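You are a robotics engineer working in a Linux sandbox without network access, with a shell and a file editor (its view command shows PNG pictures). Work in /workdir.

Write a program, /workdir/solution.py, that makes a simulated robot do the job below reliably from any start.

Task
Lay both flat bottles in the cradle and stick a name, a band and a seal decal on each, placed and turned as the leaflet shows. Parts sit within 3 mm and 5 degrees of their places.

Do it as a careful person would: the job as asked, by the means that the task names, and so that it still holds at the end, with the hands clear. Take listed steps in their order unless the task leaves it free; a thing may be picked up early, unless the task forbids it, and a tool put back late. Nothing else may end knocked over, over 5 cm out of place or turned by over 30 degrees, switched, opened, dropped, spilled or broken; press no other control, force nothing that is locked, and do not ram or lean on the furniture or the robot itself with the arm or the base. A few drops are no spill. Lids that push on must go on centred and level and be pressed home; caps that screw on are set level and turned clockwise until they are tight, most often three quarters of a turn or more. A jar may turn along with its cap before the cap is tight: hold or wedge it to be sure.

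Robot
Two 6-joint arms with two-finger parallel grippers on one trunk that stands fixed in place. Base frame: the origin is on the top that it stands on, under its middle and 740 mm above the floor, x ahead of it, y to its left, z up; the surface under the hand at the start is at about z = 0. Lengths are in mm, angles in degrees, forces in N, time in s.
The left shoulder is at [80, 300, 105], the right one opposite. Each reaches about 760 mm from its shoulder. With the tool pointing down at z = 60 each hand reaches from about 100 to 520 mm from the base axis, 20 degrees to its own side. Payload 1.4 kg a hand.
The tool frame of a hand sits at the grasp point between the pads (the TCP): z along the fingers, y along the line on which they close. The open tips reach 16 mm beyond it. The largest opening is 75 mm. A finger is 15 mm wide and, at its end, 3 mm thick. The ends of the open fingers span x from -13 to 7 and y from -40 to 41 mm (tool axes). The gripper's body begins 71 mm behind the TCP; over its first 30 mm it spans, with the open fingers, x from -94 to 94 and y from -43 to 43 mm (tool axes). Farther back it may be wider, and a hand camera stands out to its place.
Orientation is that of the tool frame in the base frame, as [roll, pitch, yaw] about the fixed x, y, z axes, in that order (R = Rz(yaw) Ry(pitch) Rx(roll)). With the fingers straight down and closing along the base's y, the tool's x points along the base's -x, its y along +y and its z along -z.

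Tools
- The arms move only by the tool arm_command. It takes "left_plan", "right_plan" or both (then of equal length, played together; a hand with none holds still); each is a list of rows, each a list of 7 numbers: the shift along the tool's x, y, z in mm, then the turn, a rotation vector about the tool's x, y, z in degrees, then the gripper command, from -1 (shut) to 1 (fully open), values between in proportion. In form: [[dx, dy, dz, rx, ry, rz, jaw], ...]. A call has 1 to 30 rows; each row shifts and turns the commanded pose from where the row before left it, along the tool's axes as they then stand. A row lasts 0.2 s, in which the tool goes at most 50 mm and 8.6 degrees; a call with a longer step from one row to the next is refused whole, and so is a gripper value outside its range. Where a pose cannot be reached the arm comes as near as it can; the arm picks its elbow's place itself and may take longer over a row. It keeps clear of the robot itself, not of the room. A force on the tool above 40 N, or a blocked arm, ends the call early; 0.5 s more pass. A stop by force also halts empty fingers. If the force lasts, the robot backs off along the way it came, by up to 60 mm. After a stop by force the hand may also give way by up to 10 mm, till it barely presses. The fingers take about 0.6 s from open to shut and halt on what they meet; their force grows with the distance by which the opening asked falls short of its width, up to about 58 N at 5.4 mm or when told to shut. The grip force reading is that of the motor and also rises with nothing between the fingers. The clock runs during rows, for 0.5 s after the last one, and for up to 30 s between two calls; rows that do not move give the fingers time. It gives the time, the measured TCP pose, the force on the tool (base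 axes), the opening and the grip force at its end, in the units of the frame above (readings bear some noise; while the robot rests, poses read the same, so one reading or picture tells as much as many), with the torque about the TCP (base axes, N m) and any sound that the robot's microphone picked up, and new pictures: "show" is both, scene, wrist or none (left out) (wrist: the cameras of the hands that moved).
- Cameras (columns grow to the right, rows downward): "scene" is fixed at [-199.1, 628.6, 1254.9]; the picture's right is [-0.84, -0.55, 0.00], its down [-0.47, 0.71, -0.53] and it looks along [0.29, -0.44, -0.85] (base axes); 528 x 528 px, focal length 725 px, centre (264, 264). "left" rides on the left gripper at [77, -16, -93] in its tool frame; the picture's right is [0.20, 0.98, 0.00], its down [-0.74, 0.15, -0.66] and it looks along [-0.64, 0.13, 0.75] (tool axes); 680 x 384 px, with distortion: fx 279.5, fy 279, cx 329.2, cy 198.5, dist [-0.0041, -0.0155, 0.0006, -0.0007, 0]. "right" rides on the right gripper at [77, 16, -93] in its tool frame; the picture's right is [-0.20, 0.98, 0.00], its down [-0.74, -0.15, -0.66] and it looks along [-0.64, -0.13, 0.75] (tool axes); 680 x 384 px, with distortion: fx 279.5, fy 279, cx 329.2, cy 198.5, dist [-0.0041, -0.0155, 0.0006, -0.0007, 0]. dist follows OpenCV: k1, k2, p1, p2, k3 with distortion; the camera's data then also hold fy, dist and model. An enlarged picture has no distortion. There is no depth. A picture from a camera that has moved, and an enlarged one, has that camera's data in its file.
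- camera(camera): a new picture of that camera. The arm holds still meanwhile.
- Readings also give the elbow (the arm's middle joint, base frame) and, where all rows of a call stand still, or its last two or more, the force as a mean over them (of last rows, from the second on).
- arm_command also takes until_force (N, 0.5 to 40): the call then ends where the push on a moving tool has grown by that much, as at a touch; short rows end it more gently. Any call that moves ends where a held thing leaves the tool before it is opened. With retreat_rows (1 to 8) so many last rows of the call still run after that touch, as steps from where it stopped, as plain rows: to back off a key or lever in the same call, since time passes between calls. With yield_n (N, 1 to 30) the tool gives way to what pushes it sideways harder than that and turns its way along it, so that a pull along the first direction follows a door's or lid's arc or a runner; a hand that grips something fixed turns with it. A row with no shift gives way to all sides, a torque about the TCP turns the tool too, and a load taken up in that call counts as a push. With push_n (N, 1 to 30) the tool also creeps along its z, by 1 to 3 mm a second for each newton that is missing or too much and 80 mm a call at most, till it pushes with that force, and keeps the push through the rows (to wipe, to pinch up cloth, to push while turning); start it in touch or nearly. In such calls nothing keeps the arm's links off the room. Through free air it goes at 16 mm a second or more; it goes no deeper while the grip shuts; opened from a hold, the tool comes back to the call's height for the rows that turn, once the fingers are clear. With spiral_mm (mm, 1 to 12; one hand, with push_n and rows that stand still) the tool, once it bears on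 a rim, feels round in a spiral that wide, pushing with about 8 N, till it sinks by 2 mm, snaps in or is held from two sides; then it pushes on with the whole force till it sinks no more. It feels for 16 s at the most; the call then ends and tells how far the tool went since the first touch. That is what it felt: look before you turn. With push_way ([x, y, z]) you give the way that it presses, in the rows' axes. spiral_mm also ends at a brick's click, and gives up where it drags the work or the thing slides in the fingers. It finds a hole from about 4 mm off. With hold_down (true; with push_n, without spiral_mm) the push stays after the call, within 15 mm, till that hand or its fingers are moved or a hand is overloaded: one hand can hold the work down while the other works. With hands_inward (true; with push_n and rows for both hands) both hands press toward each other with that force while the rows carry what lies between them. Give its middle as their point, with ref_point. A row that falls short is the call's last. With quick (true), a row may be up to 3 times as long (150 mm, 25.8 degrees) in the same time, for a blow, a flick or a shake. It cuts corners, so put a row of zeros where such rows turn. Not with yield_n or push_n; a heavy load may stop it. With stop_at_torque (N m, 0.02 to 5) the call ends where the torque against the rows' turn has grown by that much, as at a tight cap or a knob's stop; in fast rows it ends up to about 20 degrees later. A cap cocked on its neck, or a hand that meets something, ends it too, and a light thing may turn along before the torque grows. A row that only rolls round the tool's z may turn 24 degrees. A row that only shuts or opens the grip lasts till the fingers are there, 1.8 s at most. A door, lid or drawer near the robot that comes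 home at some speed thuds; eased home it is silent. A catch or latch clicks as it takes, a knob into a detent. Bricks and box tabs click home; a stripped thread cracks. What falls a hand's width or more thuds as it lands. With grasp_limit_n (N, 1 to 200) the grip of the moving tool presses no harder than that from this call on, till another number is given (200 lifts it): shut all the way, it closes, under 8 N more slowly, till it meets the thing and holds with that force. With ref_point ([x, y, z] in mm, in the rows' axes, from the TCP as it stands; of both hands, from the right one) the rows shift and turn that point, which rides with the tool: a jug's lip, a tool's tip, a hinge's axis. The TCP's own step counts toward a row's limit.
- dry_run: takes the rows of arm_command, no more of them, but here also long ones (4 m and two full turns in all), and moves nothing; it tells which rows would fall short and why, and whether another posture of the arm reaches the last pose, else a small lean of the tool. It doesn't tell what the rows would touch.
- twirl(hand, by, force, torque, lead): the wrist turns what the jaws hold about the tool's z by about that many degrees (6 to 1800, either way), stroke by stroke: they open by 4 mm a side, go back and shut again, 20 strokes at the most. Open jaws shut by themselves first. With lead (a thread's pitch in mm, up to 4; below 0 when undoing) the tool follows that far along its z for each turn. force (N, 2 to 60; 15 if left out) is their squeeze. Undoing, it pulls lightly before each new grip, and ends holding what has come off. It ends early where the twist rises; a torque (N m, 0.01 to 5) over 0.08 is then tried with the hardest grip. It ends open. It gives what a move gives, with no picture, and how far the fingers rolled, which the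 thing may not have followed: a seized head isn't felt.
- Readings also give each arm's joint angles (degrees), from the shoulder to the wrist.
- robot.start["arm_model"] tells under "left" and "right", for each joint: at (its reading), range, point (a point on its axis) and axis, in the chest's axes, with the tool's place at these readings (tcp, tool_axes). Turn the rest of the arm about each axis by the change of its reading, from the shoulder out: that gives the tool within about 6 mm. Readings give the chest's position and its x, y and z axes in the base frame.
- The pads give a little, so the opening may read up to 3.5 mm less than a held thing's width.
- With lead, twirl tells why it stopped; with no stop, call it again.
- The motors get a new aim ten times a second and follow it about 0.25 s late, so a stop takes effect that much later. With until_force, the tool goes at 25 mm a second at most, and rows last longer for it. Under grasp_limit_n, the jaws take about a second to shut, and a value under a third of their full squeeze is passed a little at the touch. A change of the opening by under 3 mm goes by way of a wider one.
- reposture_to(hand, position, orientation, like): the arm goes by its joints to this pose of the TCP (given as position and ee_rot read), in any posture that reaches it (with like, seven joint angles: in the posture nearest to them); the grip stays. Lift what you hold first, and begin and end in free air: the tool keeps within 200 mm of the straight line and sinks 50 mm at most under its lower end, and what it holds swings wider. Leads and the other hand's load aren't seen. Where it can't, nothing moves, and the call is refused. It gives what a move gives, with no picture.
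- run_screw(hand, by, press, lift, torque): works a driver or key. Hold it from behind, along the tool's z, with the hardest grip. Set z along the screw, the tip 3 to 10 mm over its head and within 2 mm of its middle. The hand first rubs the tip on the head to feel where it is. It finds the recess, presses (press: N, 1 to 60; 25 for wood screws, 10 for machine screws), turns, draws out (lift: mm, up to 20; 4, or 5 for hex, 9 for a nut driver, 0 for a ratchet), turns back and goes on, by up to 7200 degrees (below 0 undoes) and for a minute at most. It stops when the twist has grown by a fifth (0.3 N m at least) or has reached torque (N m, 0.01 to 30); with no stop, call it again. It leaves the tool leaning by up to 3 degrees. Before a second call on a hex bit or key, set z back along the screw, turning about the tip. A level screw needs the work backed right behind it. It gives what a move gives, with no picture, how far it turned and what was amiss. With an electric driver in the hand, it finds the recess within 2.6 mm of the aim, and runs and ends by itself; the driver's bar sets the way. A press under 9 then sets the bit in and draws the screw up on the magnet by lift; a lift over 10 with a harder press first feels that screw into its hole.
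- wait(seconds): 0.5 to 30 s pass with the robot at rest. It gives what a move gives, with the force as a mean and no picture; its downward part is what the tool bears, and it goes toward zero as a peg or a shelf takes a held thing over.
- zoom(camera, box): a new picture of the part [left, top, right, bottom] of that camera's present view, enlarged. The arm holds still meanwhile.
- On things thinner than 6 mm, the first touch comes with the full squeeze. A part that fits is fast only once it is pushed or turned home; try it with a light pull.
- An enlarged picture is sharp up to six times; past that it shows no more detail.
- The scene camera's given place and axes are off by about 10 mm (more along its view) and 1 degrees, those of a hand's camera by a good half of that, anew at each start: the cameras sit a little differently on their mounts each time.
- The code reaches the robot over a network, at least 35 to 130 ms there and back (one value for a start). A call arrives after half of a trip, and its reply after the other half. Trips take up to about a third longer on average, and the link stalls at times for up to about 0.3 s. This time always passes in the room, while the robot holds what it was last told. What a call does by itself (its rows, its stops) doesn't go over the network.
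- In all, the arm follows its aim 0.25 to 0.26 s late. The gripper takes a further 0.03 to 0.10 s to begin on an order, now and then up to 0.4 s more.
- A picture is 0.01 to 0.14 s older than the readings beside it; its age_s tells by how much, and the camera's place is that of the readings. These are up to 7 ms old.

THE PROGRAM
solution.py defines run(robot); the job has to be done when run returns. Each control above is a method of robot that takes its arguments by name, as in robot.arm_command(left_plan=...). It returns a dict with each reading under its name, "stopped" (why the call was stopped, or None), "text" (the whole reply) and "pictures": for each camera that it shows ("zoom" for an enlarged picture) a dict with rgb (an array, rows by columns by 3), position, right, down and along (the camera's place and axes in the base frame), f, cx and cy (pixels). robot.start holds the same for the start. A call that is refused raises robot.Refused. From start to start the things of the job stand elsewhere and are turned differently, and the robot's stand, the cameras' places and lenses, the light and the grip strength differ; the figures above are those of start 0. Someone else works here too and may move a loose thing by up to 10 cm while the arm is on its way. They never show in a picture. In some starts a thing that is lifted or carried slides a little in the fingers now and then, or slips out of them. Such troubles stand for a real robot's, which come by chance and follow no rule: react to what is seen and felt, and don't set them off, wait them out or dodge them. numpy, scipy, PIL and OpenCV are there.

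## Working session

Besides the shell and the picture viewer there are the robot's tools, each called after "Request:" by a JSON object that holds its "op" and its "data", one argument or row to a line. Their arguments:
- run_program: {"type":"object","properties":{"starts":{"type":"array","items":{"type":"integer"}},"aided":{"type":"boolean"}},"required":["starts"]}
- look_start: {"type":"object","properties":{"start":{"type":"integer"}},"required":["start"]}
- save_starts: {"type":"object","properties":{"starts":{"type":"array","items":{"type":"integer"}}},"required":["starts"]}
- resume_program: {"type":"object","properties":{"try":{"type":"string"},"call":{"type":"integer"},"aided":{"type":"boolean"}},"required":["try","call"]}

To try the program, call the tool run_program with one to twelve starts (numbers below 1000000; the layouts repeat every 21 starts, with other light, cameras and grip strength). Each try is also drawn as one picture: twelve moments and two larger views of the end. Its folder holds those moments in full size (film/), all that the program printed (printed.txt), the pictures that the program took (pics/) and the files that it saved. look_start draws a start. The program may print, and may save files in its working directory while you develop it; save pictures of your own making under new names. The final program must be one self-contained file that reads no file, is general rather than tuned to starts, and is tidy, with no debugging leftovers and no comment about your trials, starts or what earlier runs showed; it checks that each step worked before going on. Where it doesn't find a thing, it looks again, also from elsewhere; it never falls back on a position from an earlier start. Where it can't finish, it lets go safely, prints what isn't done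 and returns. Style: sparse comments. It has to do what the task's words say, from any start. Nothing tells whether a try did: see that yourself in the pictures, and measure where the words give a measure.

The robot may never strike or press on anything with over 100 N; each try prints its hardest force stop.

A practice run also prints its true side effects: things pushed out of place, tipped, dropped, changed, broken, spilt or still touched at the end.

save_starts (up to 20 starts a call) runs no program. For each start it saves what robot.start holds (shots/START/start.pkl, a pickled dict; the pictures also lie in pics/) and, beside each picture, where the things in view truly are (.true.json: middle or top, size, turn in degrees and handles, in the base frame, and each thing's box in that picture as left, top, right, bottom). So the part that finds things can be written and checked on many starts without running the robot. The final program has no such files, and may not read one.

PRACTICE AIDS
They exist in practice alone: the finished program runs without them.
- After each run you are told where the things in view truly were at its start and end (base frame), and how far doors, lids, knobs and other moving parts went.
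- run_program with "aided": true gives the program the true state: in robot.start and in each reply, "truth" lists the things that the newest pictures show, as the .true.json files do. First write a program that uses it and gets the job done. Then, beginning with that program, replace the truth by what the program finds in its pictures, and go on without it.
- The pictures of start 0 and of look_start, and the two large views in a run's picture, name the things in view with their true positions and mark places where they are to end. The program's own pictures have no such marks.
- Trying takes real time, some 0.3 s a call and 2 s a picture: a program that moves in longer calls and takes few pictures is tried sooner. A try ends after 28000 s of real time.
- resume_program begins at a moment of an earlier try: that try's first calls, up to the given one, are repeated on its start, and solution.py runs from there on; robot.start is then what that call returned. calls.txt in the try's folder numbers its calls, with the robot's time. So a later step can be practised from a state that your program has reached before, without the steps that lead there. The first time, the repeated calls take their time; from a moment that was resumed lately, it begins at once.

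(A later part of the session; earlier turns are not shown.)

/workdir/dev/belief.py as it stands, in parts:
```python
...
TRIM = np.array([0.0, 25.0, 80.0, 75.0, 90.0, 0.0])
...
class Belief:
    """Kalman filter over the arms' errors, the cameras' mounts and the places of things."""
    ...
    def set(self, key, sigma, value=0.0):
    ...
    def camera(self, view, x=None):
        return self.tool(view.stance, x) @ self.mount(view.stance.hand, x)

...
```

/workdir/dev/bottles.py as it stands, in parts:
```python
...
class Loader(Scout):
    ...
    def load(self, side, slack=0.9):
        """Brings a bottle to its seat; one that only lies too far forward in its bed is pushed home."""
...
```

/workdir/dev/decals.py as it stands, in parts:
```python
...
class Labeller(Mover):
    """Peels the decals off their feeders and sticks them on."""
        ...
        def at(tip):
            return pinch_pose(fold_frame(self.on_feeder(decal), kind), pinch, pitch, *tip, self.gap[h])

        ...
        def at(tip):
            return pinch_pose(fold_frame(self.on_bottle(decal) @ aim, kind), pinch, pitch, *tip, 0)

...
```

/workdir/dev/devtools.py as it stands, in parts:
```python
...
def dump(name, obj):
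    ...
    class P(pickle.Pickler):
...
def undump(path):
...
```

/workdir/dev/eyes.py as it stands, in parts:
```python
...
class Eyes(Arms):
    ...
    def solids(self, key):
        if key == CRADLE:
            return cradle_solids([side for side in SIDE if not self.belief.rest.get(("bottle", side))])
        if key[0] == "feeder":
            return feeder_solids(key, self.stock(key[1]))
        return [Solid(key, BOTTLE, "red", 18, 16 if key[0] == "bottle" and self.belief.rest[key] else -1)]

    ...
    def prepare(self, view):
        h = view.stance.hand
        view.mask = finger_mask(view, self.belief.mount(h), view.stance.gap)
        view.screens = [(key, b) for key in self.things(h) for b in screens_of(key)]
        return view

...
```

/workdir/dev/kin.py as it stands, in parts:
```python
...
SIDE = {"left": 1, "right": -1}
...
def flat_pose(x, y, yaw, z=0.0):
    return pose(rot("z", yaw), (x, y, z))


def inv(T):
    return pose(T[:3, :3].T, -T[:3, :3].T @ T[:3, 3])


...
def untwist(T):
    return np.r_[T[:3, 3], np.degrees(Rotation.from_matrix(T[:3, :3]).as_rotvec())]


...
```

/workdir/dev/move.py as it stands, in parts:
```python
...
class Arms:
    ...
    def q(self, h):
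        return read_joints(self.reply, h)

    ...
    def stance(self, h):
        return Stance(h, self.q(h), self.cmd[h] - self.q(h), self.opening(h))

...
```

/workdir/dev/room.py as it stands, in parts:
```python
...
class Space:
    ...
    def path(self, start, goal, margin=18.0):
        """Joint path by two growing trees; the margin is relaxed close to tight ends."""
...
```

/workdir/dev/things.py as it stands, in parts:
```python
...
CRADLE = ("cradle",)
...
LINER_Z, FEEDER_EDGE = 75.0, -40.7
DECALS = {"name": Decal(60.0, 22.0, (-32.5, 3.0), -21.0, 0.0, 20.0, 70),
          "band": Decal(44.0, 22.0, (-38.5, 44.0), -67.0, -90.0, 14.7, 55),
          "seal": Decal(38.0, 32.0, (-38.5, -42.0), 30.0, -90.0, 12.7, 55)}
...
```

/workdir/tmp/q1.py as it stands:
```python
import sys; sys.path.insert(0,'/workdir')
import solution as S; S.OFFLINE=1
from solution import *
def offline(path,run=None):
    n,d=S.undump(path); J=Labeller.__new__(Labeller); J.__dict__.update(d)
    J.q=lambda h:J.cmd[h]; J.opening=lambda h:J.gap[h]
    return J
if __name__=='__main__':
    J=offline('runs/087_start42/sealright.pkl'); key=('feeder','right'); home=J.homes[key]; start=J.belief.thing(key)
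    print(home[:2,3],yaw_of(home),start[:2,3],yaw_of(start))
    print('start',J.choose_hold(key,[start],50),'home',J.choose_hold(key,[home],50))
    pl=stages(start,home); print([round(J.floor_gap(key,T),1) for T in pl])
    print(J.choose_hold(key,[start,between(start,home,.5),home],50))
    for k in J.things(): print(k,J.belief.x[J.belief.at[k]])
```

```bash
cd /workdir; cat > tmp/q17.py <<'F'
import sys,glob,json,pickle; sys.path.insert(0,'/workdir/tmp')
from q1 import *
views,B=S.undump('runs/117_start17/views.pkl')
J=Labeller.__new__(Labeller); J.belief=B; J.holding={}
J.slots={(kind, side): (side, flat_pose(*d.on_feeder, 0, LINER_Z + 0.3)) for kind, d in DECALS.items() for side in SIDE}
B.x[B.at[CRADLE]]=(165,-60,0); B.x[B.at['feeder','right']]=(283,-223.7,-16); B.x[B.at['feeder','left']]=(306.8,181,4)
obs=[]
for n,v,cmd,_ in views:
    C=copy.deepcopy(B); J.belief=C
    C.P=np.diag(np.full(len(C.x),1e-6)); C.set(('right','now'),(1.0,)*6)
    J.prepare(v); keys=[CRADLE,('feeder','right'),('feeder','left')]
    fit=C.fit(v,[s for k in keys for s in J.solids(k)]); i=C.at['right','now']
    C.x=fit.x; C.set(('right','now'),(2.0,)*6,fit.x[i]); fit=C.fit(v,[s for k in keys for s in J.solids(k)])
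    H=np.linalg.inv(fit.P[np.ix_(i,i)])-np.eye(6)/2**2
    T=C.camera(v,fit.x); Jn=np.array([untwist(inv(T)@C.camera(v,fit.x+0.01*np.eye(len(C.x))[k]))*100 for k in i]).T
    cov=np.linalg.inv(H+1e-3*np.eye(6))
    st=v.stance
    print(n,st.q.round(0),(cmd-st.q).round(1),st.load[1:5].round(1),'now',fit.x[i].round(1),'sd %.1f'%np.sqrt(np.diag(cov)).max(),[(h.good,h.tried) for h in fit.hits.values()])
    v.rgb=v.mask=None; v.maps={}
    obs.append((n,v,T,cov,np.linalg.inv(Jn),cmd))
S.dump('tmp/obs17',(obs,B))
F
python tmp/q17.py | cut -c1-200
```

```text
36 [ 30. -11. 115.  76.  65.  80.] [ 0.1  0.2  0.2 -0.1 -0.4 -0.1] [3.7 5.3 0.2 0.3] now [ 0.1  0.4 -0.3  0.2 -0.2 -0.3] sd 0.2 [(227, 291), (123, 143), (22, 22)]
38 [ 30. -11. 115.  76.  65.  80.] [ 0.1  0.2  0.2 -0.1 -0.4 -0.1] [3.7 5.3 0.2 0.3] now [ 0.1  0.4 -0.3  0.2 -0.2 -0.3] sd 0.2 [(229, 291), (124, 143), (22, 22)]
41 [ -5. -21. 112.  78.  64. 111.] [ 0.1 -0.1 -0.7  0.8 -0.4  0.3] [2.4 5.5 0.5 0.3] now [-0.6  0.7 -0.1  0.2 -0.6 -0.6] sd 0.2 [(204, 284), (164, 184)]
44 [ 30. -51. 149.  59.  54.  77.] [ 0.2  0.1 -0.  -0.5  0.3  0.1] [-0.6  5.8  0.7  0.3] now [-0.4 -0.6 -0.2  0.6 -0.8 -0.2] sd 0.4 [(262, 300), (38, 49), (92, 112)]
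47 [  8. -33. 110.  81.  69. 110.] [ 0.2  0.1 -0.4  0.4  0.4  0.6] [0.8 5.3 0.8 0.2] now [-0.   0.4 -0.3  0.3 -0.5 -0.3] sd 0.4 [(255, 304), (145, 159)]
50 [65. -0. 90. 83. 81. 70.] [-0.1  0.5 -0.5 -0.4  0.3 -0.3] [5.3 5.3 0.4 0.1] now [ 0.4  0.6 -0.3  0.3  0.2  0.4] sd 0.2 [(256, 271), (26, 34), (88, 96)]
52 [65. -0. 90. 83. 81. 70.] [-0.1  0.5 -0.5 -0.4  0.3 -0.3] [5.3 5.3 0.4 0.1] now [ 0.4  0.6 -0.3  0.3  0.2  0.4] sd 0.2 [(253, 271), (28, 35), (87, 95)]
55 [-40. -40. 152.  60.  22.  87.] [-0.   0.4  0.1  1.6 -0.5 -1.1] [0.1 5.5 0.4 0.5] now [-0.1 -0.4 -0.2 -1.6 -1.   6.6] sd 0.3 [(167, 234), (164, 181), (86, 103)]
59 [ 86.  11.  91.  84. 114. -89.] [ 0.2  0.4 -0.5  0.7  0.4 -0.6] [ 6.7  5.1  0.  -0.3] now [ 0.5  0.9 -0.1  0.3  0.1  0.5] sd 0.2 [(297, 350), (174, 192)]
63 [ -7. -57. 131.  64.  49. 110.] [-0.2 -0.3  0.5 -0.2 -0.2 -0. ] [-1.5  5.5  1.1  0.3] now [-0.6  0.1 -0.1  0.3 -0.4 -0.4] sd 0.7 [(175, 253), (139, 153), (13, 14)]
66 [ 34. -17. 120.  68.  49.  21.] [ 0.1 -0.  -0.5 -0.5  0.1 -0.4] [3.1 5.5 0.4 0.4] now [ 0.5 -0.5  0.3 -0.3  0.5  0.4] sd 0.3 [(299, 457), (62, 81), (29, 37)]
68 [ 34. -17. 120.  68.  49.  21.] [ 0.1 -0.  -0.5 -0.5  0.1 -0.4] [3.1 5.5 0.4 0.4] now [ 0.5 -0.4  0.3 -0.3  0.4  0.4] sd 0.3 [(302, 457), (62, 81), (29, 37)]
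71 [  0.   3. 112.  71.  57.  98.] [-0.3  0.2 -0.3  0.5  0.4  0.5] [ 5.6  5.1 -0.   0.3] now [-1.   0.   0.8 -0.5 -1.1 -0.8] sd 0.1 [(198, 259), (110, 146)]
74 [ 57. -15. 112.  81.  81. 107.] [ 0.1 -0.3 -0.8  0.9  0.5  0.2] [3.1 5.4 0.3 0.1] now [ 0.9  0.8 -0.4  0.3  0.   0.8] sd 0.2 [(264, 331), (99, 119), (14, 25)]
77 [-35. -33. 135.  81.  52. 107.] [-0.5  0.   0.5  0.8 -0.4 -0.7] [0.7 5.2 0.1 0.4] now [-0.6  0.9 -0.3  0.5 -0.5 -0.9] sd 0.3 [(153, 227), (220, 242)]
80 [ 27. -11. 110.  67.  62. 104.] [ 0.   0.4 -0.7 -0.4  0.3  0.3] [4.1 5.7 0.6 0.3] now [ 0.1  0.6 -0.5  0.4 -0.2 -0.1] sd 0.3 [(198, 265), (121, 130)]
82 [ 27. -11. 110.  67.  62. 104.] [ 0.   0.4 -0.7 -0.4  0.3  0.3] [4.1 5.7 0.6 0.3] now [ 0.1  0.6 -0.5  0.4 -0.2 -0.1] sd 0.3 [(201, 265), (121, 130)]
85 [  5. -39. 115.  76.  59. 106.] [-0.3 -0.2  0.3  0.9 -0.5 -0.6] [0.1 5.3 0.9 0.3] now [-0.4  0.9 -0.5  0.5 -0.3 -0.6] sd 0.6 [(220, 272), (136, 150)]
88 [ 53. -14. 111.  82.  80.  20.] [-0.   0.3 -0.4  0.6  0.3 -0.3] [3.3 5.3 0.2 0.1] now [0.6 0.2 0.1 0.2 0.  0.4] sd 0.2 [(233, 303), (130, 155), (7, 9)]
91 [ 44. -38. 113.  83.  92. -36.] [-0.2 -0.5  0.3  0.6  0.7 -0.3] [ 0.1  5.2  0.7 -0. ] now [ 0.3 -0.1  0.2  0.4 -0.7  0.1] sd 0.4 [(191, 244), (152, 163), (54, 67)]
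94 [52.  6. 92. 81. 77. 52.] [ 0.1  0.5 -0.6 -0.6 -0.5  0.3] [6.1 5.3 0.2 0.2] now [ 0.3  0.2 -0.   0.1  0.3  0.2] sd 0.1 [(293, 342), (114, 140), (127, 148)]
96 [52.  6. 92. 81. 77. 52.] [ 0.1  0.5 -0.6 -0.6 -0.5  0.3] [6.1 5.3 0.2 0.2] now [ 0.3  0.2 -0.1  0.1  0.3  0.2] sd 0.1 [(287, 341), (116, 141), (124, 148)]
99 [-33. -18. 133.  75.  43. 110.] [-0.1 -0.1 -0.2  1.  -0.3 -0.2] [ 2.5  5.  -0.1  0.4] now [-0.5  0.6  1.1 -0.8 -1.1 -1.1] sd 0.2 [(86, 154), (159, 211), (44, 60)]
102 [ 29.   9. 105.  74.  58.  93.] [ 0.2  0.4 -0.9 -0.3  0.4  0. ] [ 6.3  5.1 -0.   0.3] now [ 0.   0.6 -0.7  0.4  0.  -0.1] sd 0.2 [(220, 320), (40, 46)]
105 [  3. -39. 136.  53.  58. 109.] [-0.4 -0.   0.7 -0.2 -0.5 -0.3] [0.8 6.  0.9 0.3] now [-0.3  0.7 -0.4  0.4 -0.3 -0.4] sd 0.2 [(269, 349), (175, 194)]
108 [ 56. -32. 112.  76.  76.  39.] [ 0.3  0.4 -0.9  0.8  0.6 -0.2] [1.1 5.5 0.8 0.1] now [1.5 0.2 0.  0.1 0.4 1.2] sd 0.3 [(292, 337), (128, 157), (24, 40)]
110 [ 56. -32. 112.  76.  76.  39.] [ 0.3  0.4 -0.9  0.8  0.6 -0.2] [1.1 5.5 0.8 0.1] now [1.5 0.2 0.  0.1 0.4 1.2] sd 0.3 [(289, 337), (128, 157), (25, 40)]
113 [ -9. -34. 116.  78.  48.  90.] [ 0.3  0.1  0.4  0.4 -0.2  0.3] [0.8 5.4 0.7 0.4] now [-0.1  0.8 -0.3  0.5 -0.2 -0.5] sd 0.5 [(204, 281), (143, 158)]
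116 [ 43. -15. 106.  82.  75. 105.] [-0.1  0.3 -0.4 -0.6  0.3  0.2] [3.2 5.4 0.4 0.2] now [ 0.4  0.8 -0.6  0.3 -0.1  0.2] sd 0.3 [(246, 292), (118, 138)]
119 [-32.   3. 135.  77.  17.  39.] [-0.2  0.4  0.3  0.8 -0.6 -1.1] [ 4.2  3.8 -0.6  0.5] now [-0.5  1.2 -0.6  2.3 -0.7 -3.4] sd 0.4 [(238, 290), (147, 163), (21, 24)]
122 [ 22. -19. 118.  79.  57. -26.] [-0.1 -0.3 -0.8 -0.2  0.4 -0.3] [2.7 5.3 0.2 0.3] now [-0.7  0.1  0.3  0.1 -0.4 -0.8] sd 0.2 [(198, 263), (195, 232), (42, 50)]
124 [ 22. -19. 118.  79.  57. -26.] [-0.1 -0.3 -0.8 -0.2  0.4 -0.3] [2.7 5.3 0.2 0.3] now [-0.6  0.1  0.2  0.1 -0.4 -0.8] sd 0.2 [(195, 263), (199, 233), (42, 50)]
127 [  3.  -1. 110.  79.  66. 105.] [ 0.   0.2 -0.3  0.2  0.4  0.5] [ 4.9  5.1 -0.   0.3] now [-0.2  0.3 -0.  -0.2 -0.6 -0.5] sd 0.1 [(159, 229), (188, 235)]
130 [ 54.  -8. 109.  72.  75.  40.] [ 0.2 -0.4 -0.5 -0.7  0.5 -0.5] [4.4 5.5 0.3 0.2] now [0.5 0.2 0.  0.2 0.3 0.2] sd 0.1 [(331, 373), (101, 133), (48, 55)]
133 [  7. -13. 106.  80.  55.  85.] [-0.2 -0.5 -0.5  0.8 -0.4  0.1] [3.5 5.4 0.4 0.4] now [-0.3  0.7 -0.4  0.4 -0.2 -0.5] sd 0.3 [(236, 304), (147, 159)]
136 [ 50.   2.  90.  82.  80. 101.] [ 0.   0.3 -0.5 -0.4  0.4  0.2] [5.6 5.4 0.4 0.1] now [ 0.4  0.3 -0.2  0.2  0.1  0.2] sd 0.2 [(245, 303), (69, 87), (49, 58)]
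138 [ 50.   2.  90.  82.  80. 101.] [ 0.   0.3 -0.5 -0.4  0.4  0.2] [5.6 5.4 0.4 0.1] now [ 0.4  0.3 -0.2  0.1  0.2  0.2] sd 0.2 [(248, 303), (70, 87), (48, 58)]
141 [ 23. -43. 119.  73.  60.  95.] [-0.1 -0.4  0.5 -0.7 -0.3  0. ] [-0.2  5.4  0.9  0.3] now [-1.  -0.2 -0.1  0.6 -1.1 -1. ] sd 0.6 [(213, 285), (126, 141), (24, 29)]
144 [ 42. -48. 135.  58.  60.  27.] [ 0.3 -0.4  0.3 -0.5  0.4 -0.1] [-0.3  5.9  1.   0.2] now [-0.3 -0.6  0.1  0.3 -0.9  0. ] sd 0.3 [(204, 285), (113, 153), (66, 78)]
147 [-23.  10. 126.  80.  32.  37.] [-0.1  0.2  0.3  0.6 -0.5 -0. ] [ 5.2  3.7 -0.7  0.4] now [-0.4  0.2 -0.2  0.4 -0.4 -1.2] sd 0.2 [(221, 308), (204, 227)]
150 [ 51. -24. 130.  54.  73.  86.] [ 0.1 -0.4  0.5 -0.6  0.5  0. ] [2.5 5.9 0.7 0.2] now [ 0.7  0.5 -0.4  0.5  0.2  0.3] sd 0.2 [(255, 344), (20, 32), (134, 173)]
152 [ 51. -24. 130.  54.  73.  86.] [ 0.1 -0.4  0.5 -0.6  0.5  0. ] [2.5 5.9 0.7 0.2] now [ 0.7  0.5 -0.4  0.4  0.2  0.3] sd 0.2 [(258, 344), (19, 32), (132, 173)]
155 [  3. -14. 109.  74.  54.  89.] [-0.1  0.3 -0.6  0.6 -0.5 -0.3] [3.5 5.5 0.5 0.4] now [-0.2  0.5 -0.3  0.3 -0.2 -0.4] sd 0.3 [(229, 315), (123, 129)]
158 [ 30. -12. 114.  76.  64.  80.] [ 0.2  0.4  0.3 -0.5  0.5 -0.1] [3.7 5.3 0.2 0.3] now [-0.   0.3 -0.2  0.2 -0.4 -0.3] sd 0.2 [(230, 293), (126, 144), (23, 23)]
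161 [  8. -33. 110.  80.  69. 111.] [-0.2  0.1 -0.6  0.8  0.3 -0.1] [0.8 5.3 0.8 0.2] now [-0.2  0.9 -0.4  0.4 -0.5 -0.4] sd 0.4 [(249, 301), (145, 159)]
165 [ 86.  11.  91.  84. 114. -89.] [ 0.2  0.3 -0.3  0.8  0.4 -0.5] [ 6.7  5.1  0.  -0.3] now [ 0.5  1.  -0.2  0.4  0.1  0.5] sd 0.2 [(285, 352), (173, 191)]
167 [ 86.  11.  91.  84. 114. -89.] [ 0.2  0.3 -0.3  0.8  0.4 -0.5] [ 6.7  5.1  0.  -0.3] now [ 0.6  1.  -0.2  0.4  0.1  0.6] sd 0.2 [(278, 352), (173, 191)]
171 [ -0.   4. 112.  72.  58.  98.] [-0.  -0.1 -0.  -0.3 -0.4  0.5] [ 5.6  5.  -0.   0.3] now [-0.8  0.1  0.7 -0.4 -0.9 -0.8] sd 0.1 [(181, 252), (123, 160)]
174 [ 27. -10. 109.  67.  62. 104.] [ 0.1  0.1 -0.5 -0.7  0.6  0.4] [4.2 5.7 0.6 0.3] now [-0.   0.6 -0.5  0.4 -0.3 -0.2] sd 0.3 [(195, 266), (118, 129)]
177 [ 44. -38. 113.  83.  93. -36.] [ 0.1 -0.3  0.3  0.5  0.2 -0.4] [ 0.1  5.2  0.8 -0. ] now [ 0.2 -0.3  0.2  0.4 -0.7  0. ] sd 0.4 [(194, 250), (150, 162), (55, 67)]
180 [ 30.   9. 104.  74.  58.  92.] [-0.1  0.2  0.2 -0.9 -0.4  0.4] [ 6.4  5.1 -0.   0.3] now [-0.1  0.5 -0.5  0.3  0.1 -0. ] sd 0.2 [(220, 320), (41, 49)]
182 [ 30.   9. 104.  74.  58.  92.] [-0.1  0.2  0.2 -0.9 -0.4  0.4] [ 6.4  5.1 -0.   0.3] now [-0.1  0.5 -0.5  0.3  0.1 -0. ] sd 0.2 [(218, 320), (40, 48)]
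185 [ -8. -34. 116.  77.  48.  91.] [-0.3 -0.1 -0.2  0.9 -0.6 -0.6] [0.8 5.4 0.7 0.4] now [-0.6  1.  -0.4  0.6 -0.3 -0.8] sd 0.4 [(201, 280), (145, 160)]
188 [ 21. -19. 116.  79.  57. -27.] [ 0.3  0.2  0.6 -0.9  0.4 -0. ] [2.6 5.3 0.2 0.3] now [-0.5 -0.1  0.4  0.  -0.5 -0.8] sd 0.2 [(184, 251), (203, 238), (42, 51)]
191 [  7. -14. 105.  81.  55.  85.] [-0.3 -0.1 -0.2  0.3 -0.4  0.4] [3.4 5.4 0.4 0.4] now [-0.4  0.7 -0.5  0.4 -0.2 -0.4] sd 0.3 [(231, 300), (147, 158)]
```

```bash
cd /workdir; cat > tmp/q18.py <<'F'
import sys; sys.path.insert(0,'/workdir/tmp')
from q1 import *
obs,B=S.undump('tmp/obs17.pkl')
print({k:B.x[B.at['right',k]].round(2) for k in ('base','joint','sag','play','mount')})
W=[np.linalg.inv(np.linalg.cholesky(cov+0.1**2*np.eye(6)))@Ji for n,v,T,cov,Ji,_ in obs]
F0=Belief(B.mounts); idx=np.concatenate([F0.at['right',k] for k in ('base','joint','sag','play','mount')])
for scale in (1,5):
    x0=B.x.copy(); x0[:len(F0.x)]=F0.x
    sig=F0.prior[idx]*scale; m=len(idx)
    def res(p):
        x=x0.copy(); x[idx]+=p*sig
        return np.r_[p,np.concatenate([w@untwist(inv(o[2])@B.camera(o[1],x)) for o,w in zip(obs,W)])]
    r=least_squares(res,np.zeros(m),loss='soft_l1',f_scale=3); x=x0.copy(); x[idx]+=r.x*sig
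    print('scale',scale,'prior',(r.fun[:m]**2).sum().round(1),'data',(r.fun[m:]**2).sum().round(1),{k:x[F0.at['right',k]].round(2) for k in ('base','joint','sag','play','mount')})
    print((r.fun[m:].reshape(-1,6)**2).sum(1).round(0))
for o in obs: print(o[0],o[1].stance.q.round(0),untwist(inv(o[2])@B.camera(o[1],x)).round(1))
F
python tmp/q18.py | cut -c1-330 | head -40
```

```text
{'base': array([0.12, 0.48, 0.32, 0.19, 0.3 , 0.09]), 'joint': array([ 0.11, -1.7 , -0.28, -5.45,  0.64,  1.3 ]), 'sag': array([-0.  ,  0.11,  0.07,  0.12,  0.26,  0.4 ]), 'play': array([-0.22,  0.02, -0.  , -0.04,  0.08, -0.07]), 'mount': array([-1.77, -7.46,  8.74,  0.48,  0.13,  0.44])}
scale 1 prior 33.4 data 2308.9 {'base': array([-0.1 ,  0.98, -2.5 ,  0.53, -0.47,  0.01]), 'joint': array([ 0.01, -0.79,  0.01, -5.59,  0.09,  1.01]), 'sag': array([-0.  ,  0.15,  0.04,  0.52,  1.36,  0.41]), 'play': array([-0.14, -0.03, -0.04, -0.05, -0.08, -0.11]), 'mount': array([-1.62, -8.19,  7.53,  0.44,  0.19,  0.41])}
[   5.    5.    4.   74.    3.    5.    4. 1539.    9.   14.    5.    5.   75.   19.    5.    2.    2.    9.    5.   16.    3.    4.   71.    9.   10.   27.   25.   12.
    2.   31.   13.   13.    6.    7.    5.    3.    3.   20.   77.    7.    8.    7.    3.    5.    9.   10.   10.   61.    2.   15.    3.    3.   11.    9.    3.]
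scale 5 prior 2.1 data 2268.1 {'base': array([-0.23,  1.16, -3.19,  0.62, -0.51,  0.01]), 'joint': array([ 0.01, -0.84, -0.08, -5.69,  0.07,  0.99]), 'sag': array([-0.  ,  0.17,  0.08,  0.57,  1.68,  0.59]), 'play': array([-0.14, -0.05, -0.04, -0.05, -0.08, -0.12]), 'mount': array([-1.6 , -8.31,  7.6 ,  0.46,  0.18,  0.41])}
[   5.    6.    4.   71.    3.    5.    4. 1503.   10.   15.    5.    5.   73.   19.    5.    2.    2.   11.    5.   13.    4.    5.   68.    9.   12.   27.   25.   14.
    3.   30.   12.   12.    6.    7.    4.    3.    4.   19.   76.    8.    8.    8.    4.    5.   11.   10.   10.   58.    2.   12.    3.    4.   13.    9.    2.]
36 [ 30. -11. 115.  76.  65.  80.] [ 0.  -0.5  0.  -0.2  0.   0.2]
38 [ 30. -11. 115.  76.  65.  80.] [ 0.  -0.5 -0.  -0.2  0.   0.2]
41 [ -5. -21. 112.  78.  64. 111.] [-0.9  0.2 -1.4  0.1  0.1 -0. ]
44 [ 30. -51. 149.  59.  54.  77.] [-0.2 -1.8  2.6 -0.5 -0.4 -0.4]
47 [  8. -33. 110.  81.  69. 110.] [ 0.3  0.7 -0.5  0.2 -0.1  0.1]
50 [65. -0. 90. 83. 81. 70.] [-0.6 -0.8 -0.3  0.   0.3 -0.1]
52 [65. -0. 90. 83. 81. 70.] [-0.6 -0.8 -0.2  0.   0.3 -0.1]
55 [-40. -40. 152.  60.  22.  87.] [-10.8   2.8   3.6  -0.7   2.2  -3.5]
59 [ 86.  11.  91.  84. 114. -89.] [ 0.  -1.9 -0.2 -0.4  0.2 -0.1]
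63 [ -7. -57. 131.  64.  49. 110.] [ 1.4  0.3 -0.5  0.1 -0.5  0.2]
66 [ 34. -17. 120.  68.  49.  21.] [-0.2  1.4 -0.3  0.4 -0.1  0.3]
68 [ 34. -17. 120.  68.  49.  21.] [-0.4  1.1 -0.4  0.3 -0.1  0.2]
71 [  0.   3. 112.  71.  57.  98.] [-0.3 -3.9 -2.1 -0.6 -0.1 -0.3]
74 [ 57. -15. 112.  81.  81. 107.] [0.1 1.2 0.4 0.2 0.4 0.1]
77 [-35. -33. 135.  81.  52. 107.] [ 0.4  0.4 -0.7  0.3  0.1  0.1]
80 [ 27. -11. 110.  67.  62. 104.] [-0.9  0.6 -0.3  0.1  0.1  0. ]
82 [ 27. -11. 110.  67.  62. 104.] [-1.   0.5 -0.2  0.   0.1  0. ]
85 [  5. -39. 115.  76.  59. 106.] [-0.9  1.  -1.5  0.2  0.2  0.3]
88 [ 53. -14. 111.  82.  80.  20.] [-0.5  0.   0.1 -0.2  0.2  0.1]
91 [ 44. -38. 113.  83.  92. -36.] [-0.9  0.5 -0.1  0.  -0.2 -0.3]
94 [52.  6. 92. 81. 77. 52.] [-0.3 -0.3  0.2  0.1  0.1 -0.2]
96 [52.  6. 92. 81. 77. 52.] [-0.6 -0.6  0.4  0.2  0.  -0.2]
99 [-33. -18. 133.  75.  43. 110.] [ 0.5 -1.1 -3.9 -0.5 -0.   0.4]
102 [ 29.   9. 105.  74.  58.  93.] [-1.2 -0.3  0.4  0.2  0.1 -0.1]
105 [  3. -39. 136.  53.  58. 109.] [-0.5  0.7 -1.1  0.1  0.1  0.3]
108 [ 56. -32. 112.  76.  76.  39.] [-1.9  0.5  0.4 -0.4  0.2 -0.3]
110 [ 56. -32. 112.  76.  76.  39.] [-1.7  0.6  0.5 -0.3  0.2 -0.2]
113 [ -9. -34. 116.  78.  48.  90.] [-0.8  1.5 -2.1  0.2  0.4  0.3]
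116 [ 43. -15. 106.  82.  75. 105.] [-1.1  0.9 -0.2  0.1  0.4  0.1]
119 [-32.   3. 135.  77.  17.  39.] [ 0.5 -0.6  1.4 -0.4 -0.3  0.3]
122 [ 22. -19. 118.  79.  57. -26.] [ 1.6 -0.3 -0.3  0.1  0.1  0.2]
124 [ 22. -19. 118.  79.  57. -26.] [ 1.6 -0.3 -0.3  0.1  0.   0.2]
127 [  3.  -1. 110.  79.  66. 105.] [ 0.3 -0.1 -0.8  0.  -0.2  0. ]
```

```bash
cd /workdir; cat > tmp/q18.py <<'F'
import sys; sys.path.insert(0,'/workdir/tmp')
from q1 import *
obs,B=S.undump('tmp/obs17.pkl')
obs=[o for o in obs if o[0]!=55]
W=[np.linalg.inv(np.linalg.cholesky(cov+0.1**2*np.eye(6)))@Ji for n,v,T,cov,Ji,_ in obs]
F0=Belief(B.mounts); idx=np.concatenate([F0.at['right',k] for k in ('base','joint','sag','play','mount')])
now=F0.at['right','now']
feats={'none':lambda st:[], 'back':lambda st:[np.tanh(st.load/0.1)], 'back+':lambda st:[np.tanh((st.load-0.1)/0.1)],'back-':lambda st:[np.tanh((st.load+0.1)/0.1)],'gain':lambda st:[(st.q-TRIM)/60],
 'sin':lambda st:[np.sin(np.radians(st.q)),np.cos(np.radians(st.q))],'sin2':lambda st:[np.sin(2*np.radians(st.q)),np.cos(2*np.radians(st.q))]}
for name,f in feats.items():
    x0=B.x.copy(); x0[:len(F0.x)]=F0.x
    sig=F0.prior[idx]*2; m=len(idx); k=len(f(obs[0][1].stance)); Fs=[np.array(f(o[1].stance)).reshape(k,6) for o in obs]
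    def cam(p,o,F):
        x=x0.copy(); x[idx]+=p[:m]*sig; x[now]=(p[m:].reshape(k,6)*F).sum(0)*0.5
        return untwist(inv(o[2])@B.camera(o[1],x))
    def res(p): return np.r_[p,np.concatenate([w@cam(p,o,F) for o,w,F in zip(obs,W,Fs)])]
    r=least_squares(res,np.zeros(m+6*k),loss='soft_l1',f_scale=3); x=x0.copy(); x[idx]+=r.x[:m]*sig; M=m+6*k
    print(name,'prior',(r.fun[:M]**2).sum().round(1),'data',(r.fun[M:]**2).sum().round(1),(r.x[m:]*.5).round(2),{k:x[F0.at['right',k]].round(2) for k in ('sag','play')})
    print([(o[0],int(c)) for o,c in zip(obs,(r.fun[M:].reshape(-1,6)**2).sum(1)) if c>18])
F
python tmp/q18.py | cut -c1-330 | head -40
```

```text
none prior 8.3 data 732.5 [] {'sag': array([0.  , 0.15, 0.06, 0.46, 1.23, 0.43]), 'play': array([-0.16, -0.04, -0.04, -0.04, -0.07, -0.1 ])}
[(44, 62), (71, 76), (99, 78), (108, 25), (110, 23), (119, 30), (144, 65), (171, 61)]
back prior 6.5 data 634.1 [-0.    0.45  0.01  0.15  0.22 -0.03] {'sag': array([-0.  ,  0.11,  0.09,  0.33,  0.7 ,  0.4 ]), 'play': array([-0.15, -0.05, -0.01, -0.02, -0.08, -0.09])}
[(44, 19), (71, 72), (99, 70), (108, 28), (110, 26), (119, 28), (144, 52), (171, 56)]
back+ prior 7.3 data 617.8 [-0.07  0.46  0.01  0.12  0.36 -0.11] {'sag': array([0.  , 0.11, 0.08, 0.35, 0.16, 0.36]), 'play': array([-0.15, -0.07, -0.01, -0.02, -0.08, -0.08])}
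[(44, 21), (71, 70), (99, 71), (108, 26), (110, 25), (119, 25), (144, 56), (171, 55)]
back- prior 8.5 data 655.1 [ 0.08  0.44 -0.    0.11 -0.03 -0.01] {'sag': array([0.  , 0.12, 0.09, 0.43, 1.4 , 0.41]), 'play': array([-0.15, -0.04, -0.02, -0.03, -0.07, -0.1 ])}
[(44, 22), (63, 18), (71, 76), (99, 76), (108, 24), (110, 22), (119, 33), (144, 51), (171, 60)]
gain prior 15.5 data 685.1 [-0.05  0.42 -0.22  0.48  0.45 -0.1 ] {'sag': array([-0.  ,  0.1 ,  0.13,  0.59,  1.9 ,  0.42]), 'play': array([-0.11, -0.04, -0.02, -0.06, -0.07, -0.05])}
[(44, 52), (71, 71), (74, 18), (99, 77), (108, 25), (110, 24), (119, 21), (141, 18), (144, 54), (171, 59)]
sin prior 18.1 data 650.2 [-0.15 -0.06  0.37 -0.18  0.47 -0.07 -0.15  0.94  0.11 -0.57  0.03  0.19] {'sag': array([0.  , 0.13, 0.12, 0.62, 1.38, 0.5 ]), 'play': array([-0.11, -0.04, -0.01, -0.06, -0.08, -0.05])}
[(44, 39), (71, 68), (74, 19), (99, 74), (108, 22), (110, 21), (144, 48), (171, 57)]
sin2 prior 12.8 data 631.4 [-0.07 -0.31 -0.08 -0.59  0.34  0.12  0.    0.46 -0.24  0.27 -0.04  0.09] {'sag': array([-0.  ,  0.17,  0.12,  0.66,  0.64,  0.54]), 'play': array([-0.12, -0.03, -0.  , -0.07, -0.09, -0.08])}
[(44, 33), (71, 68), (74, 19), (99, 71), (108, 20), (110, 18), (144, 43), (171, 56)]
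```

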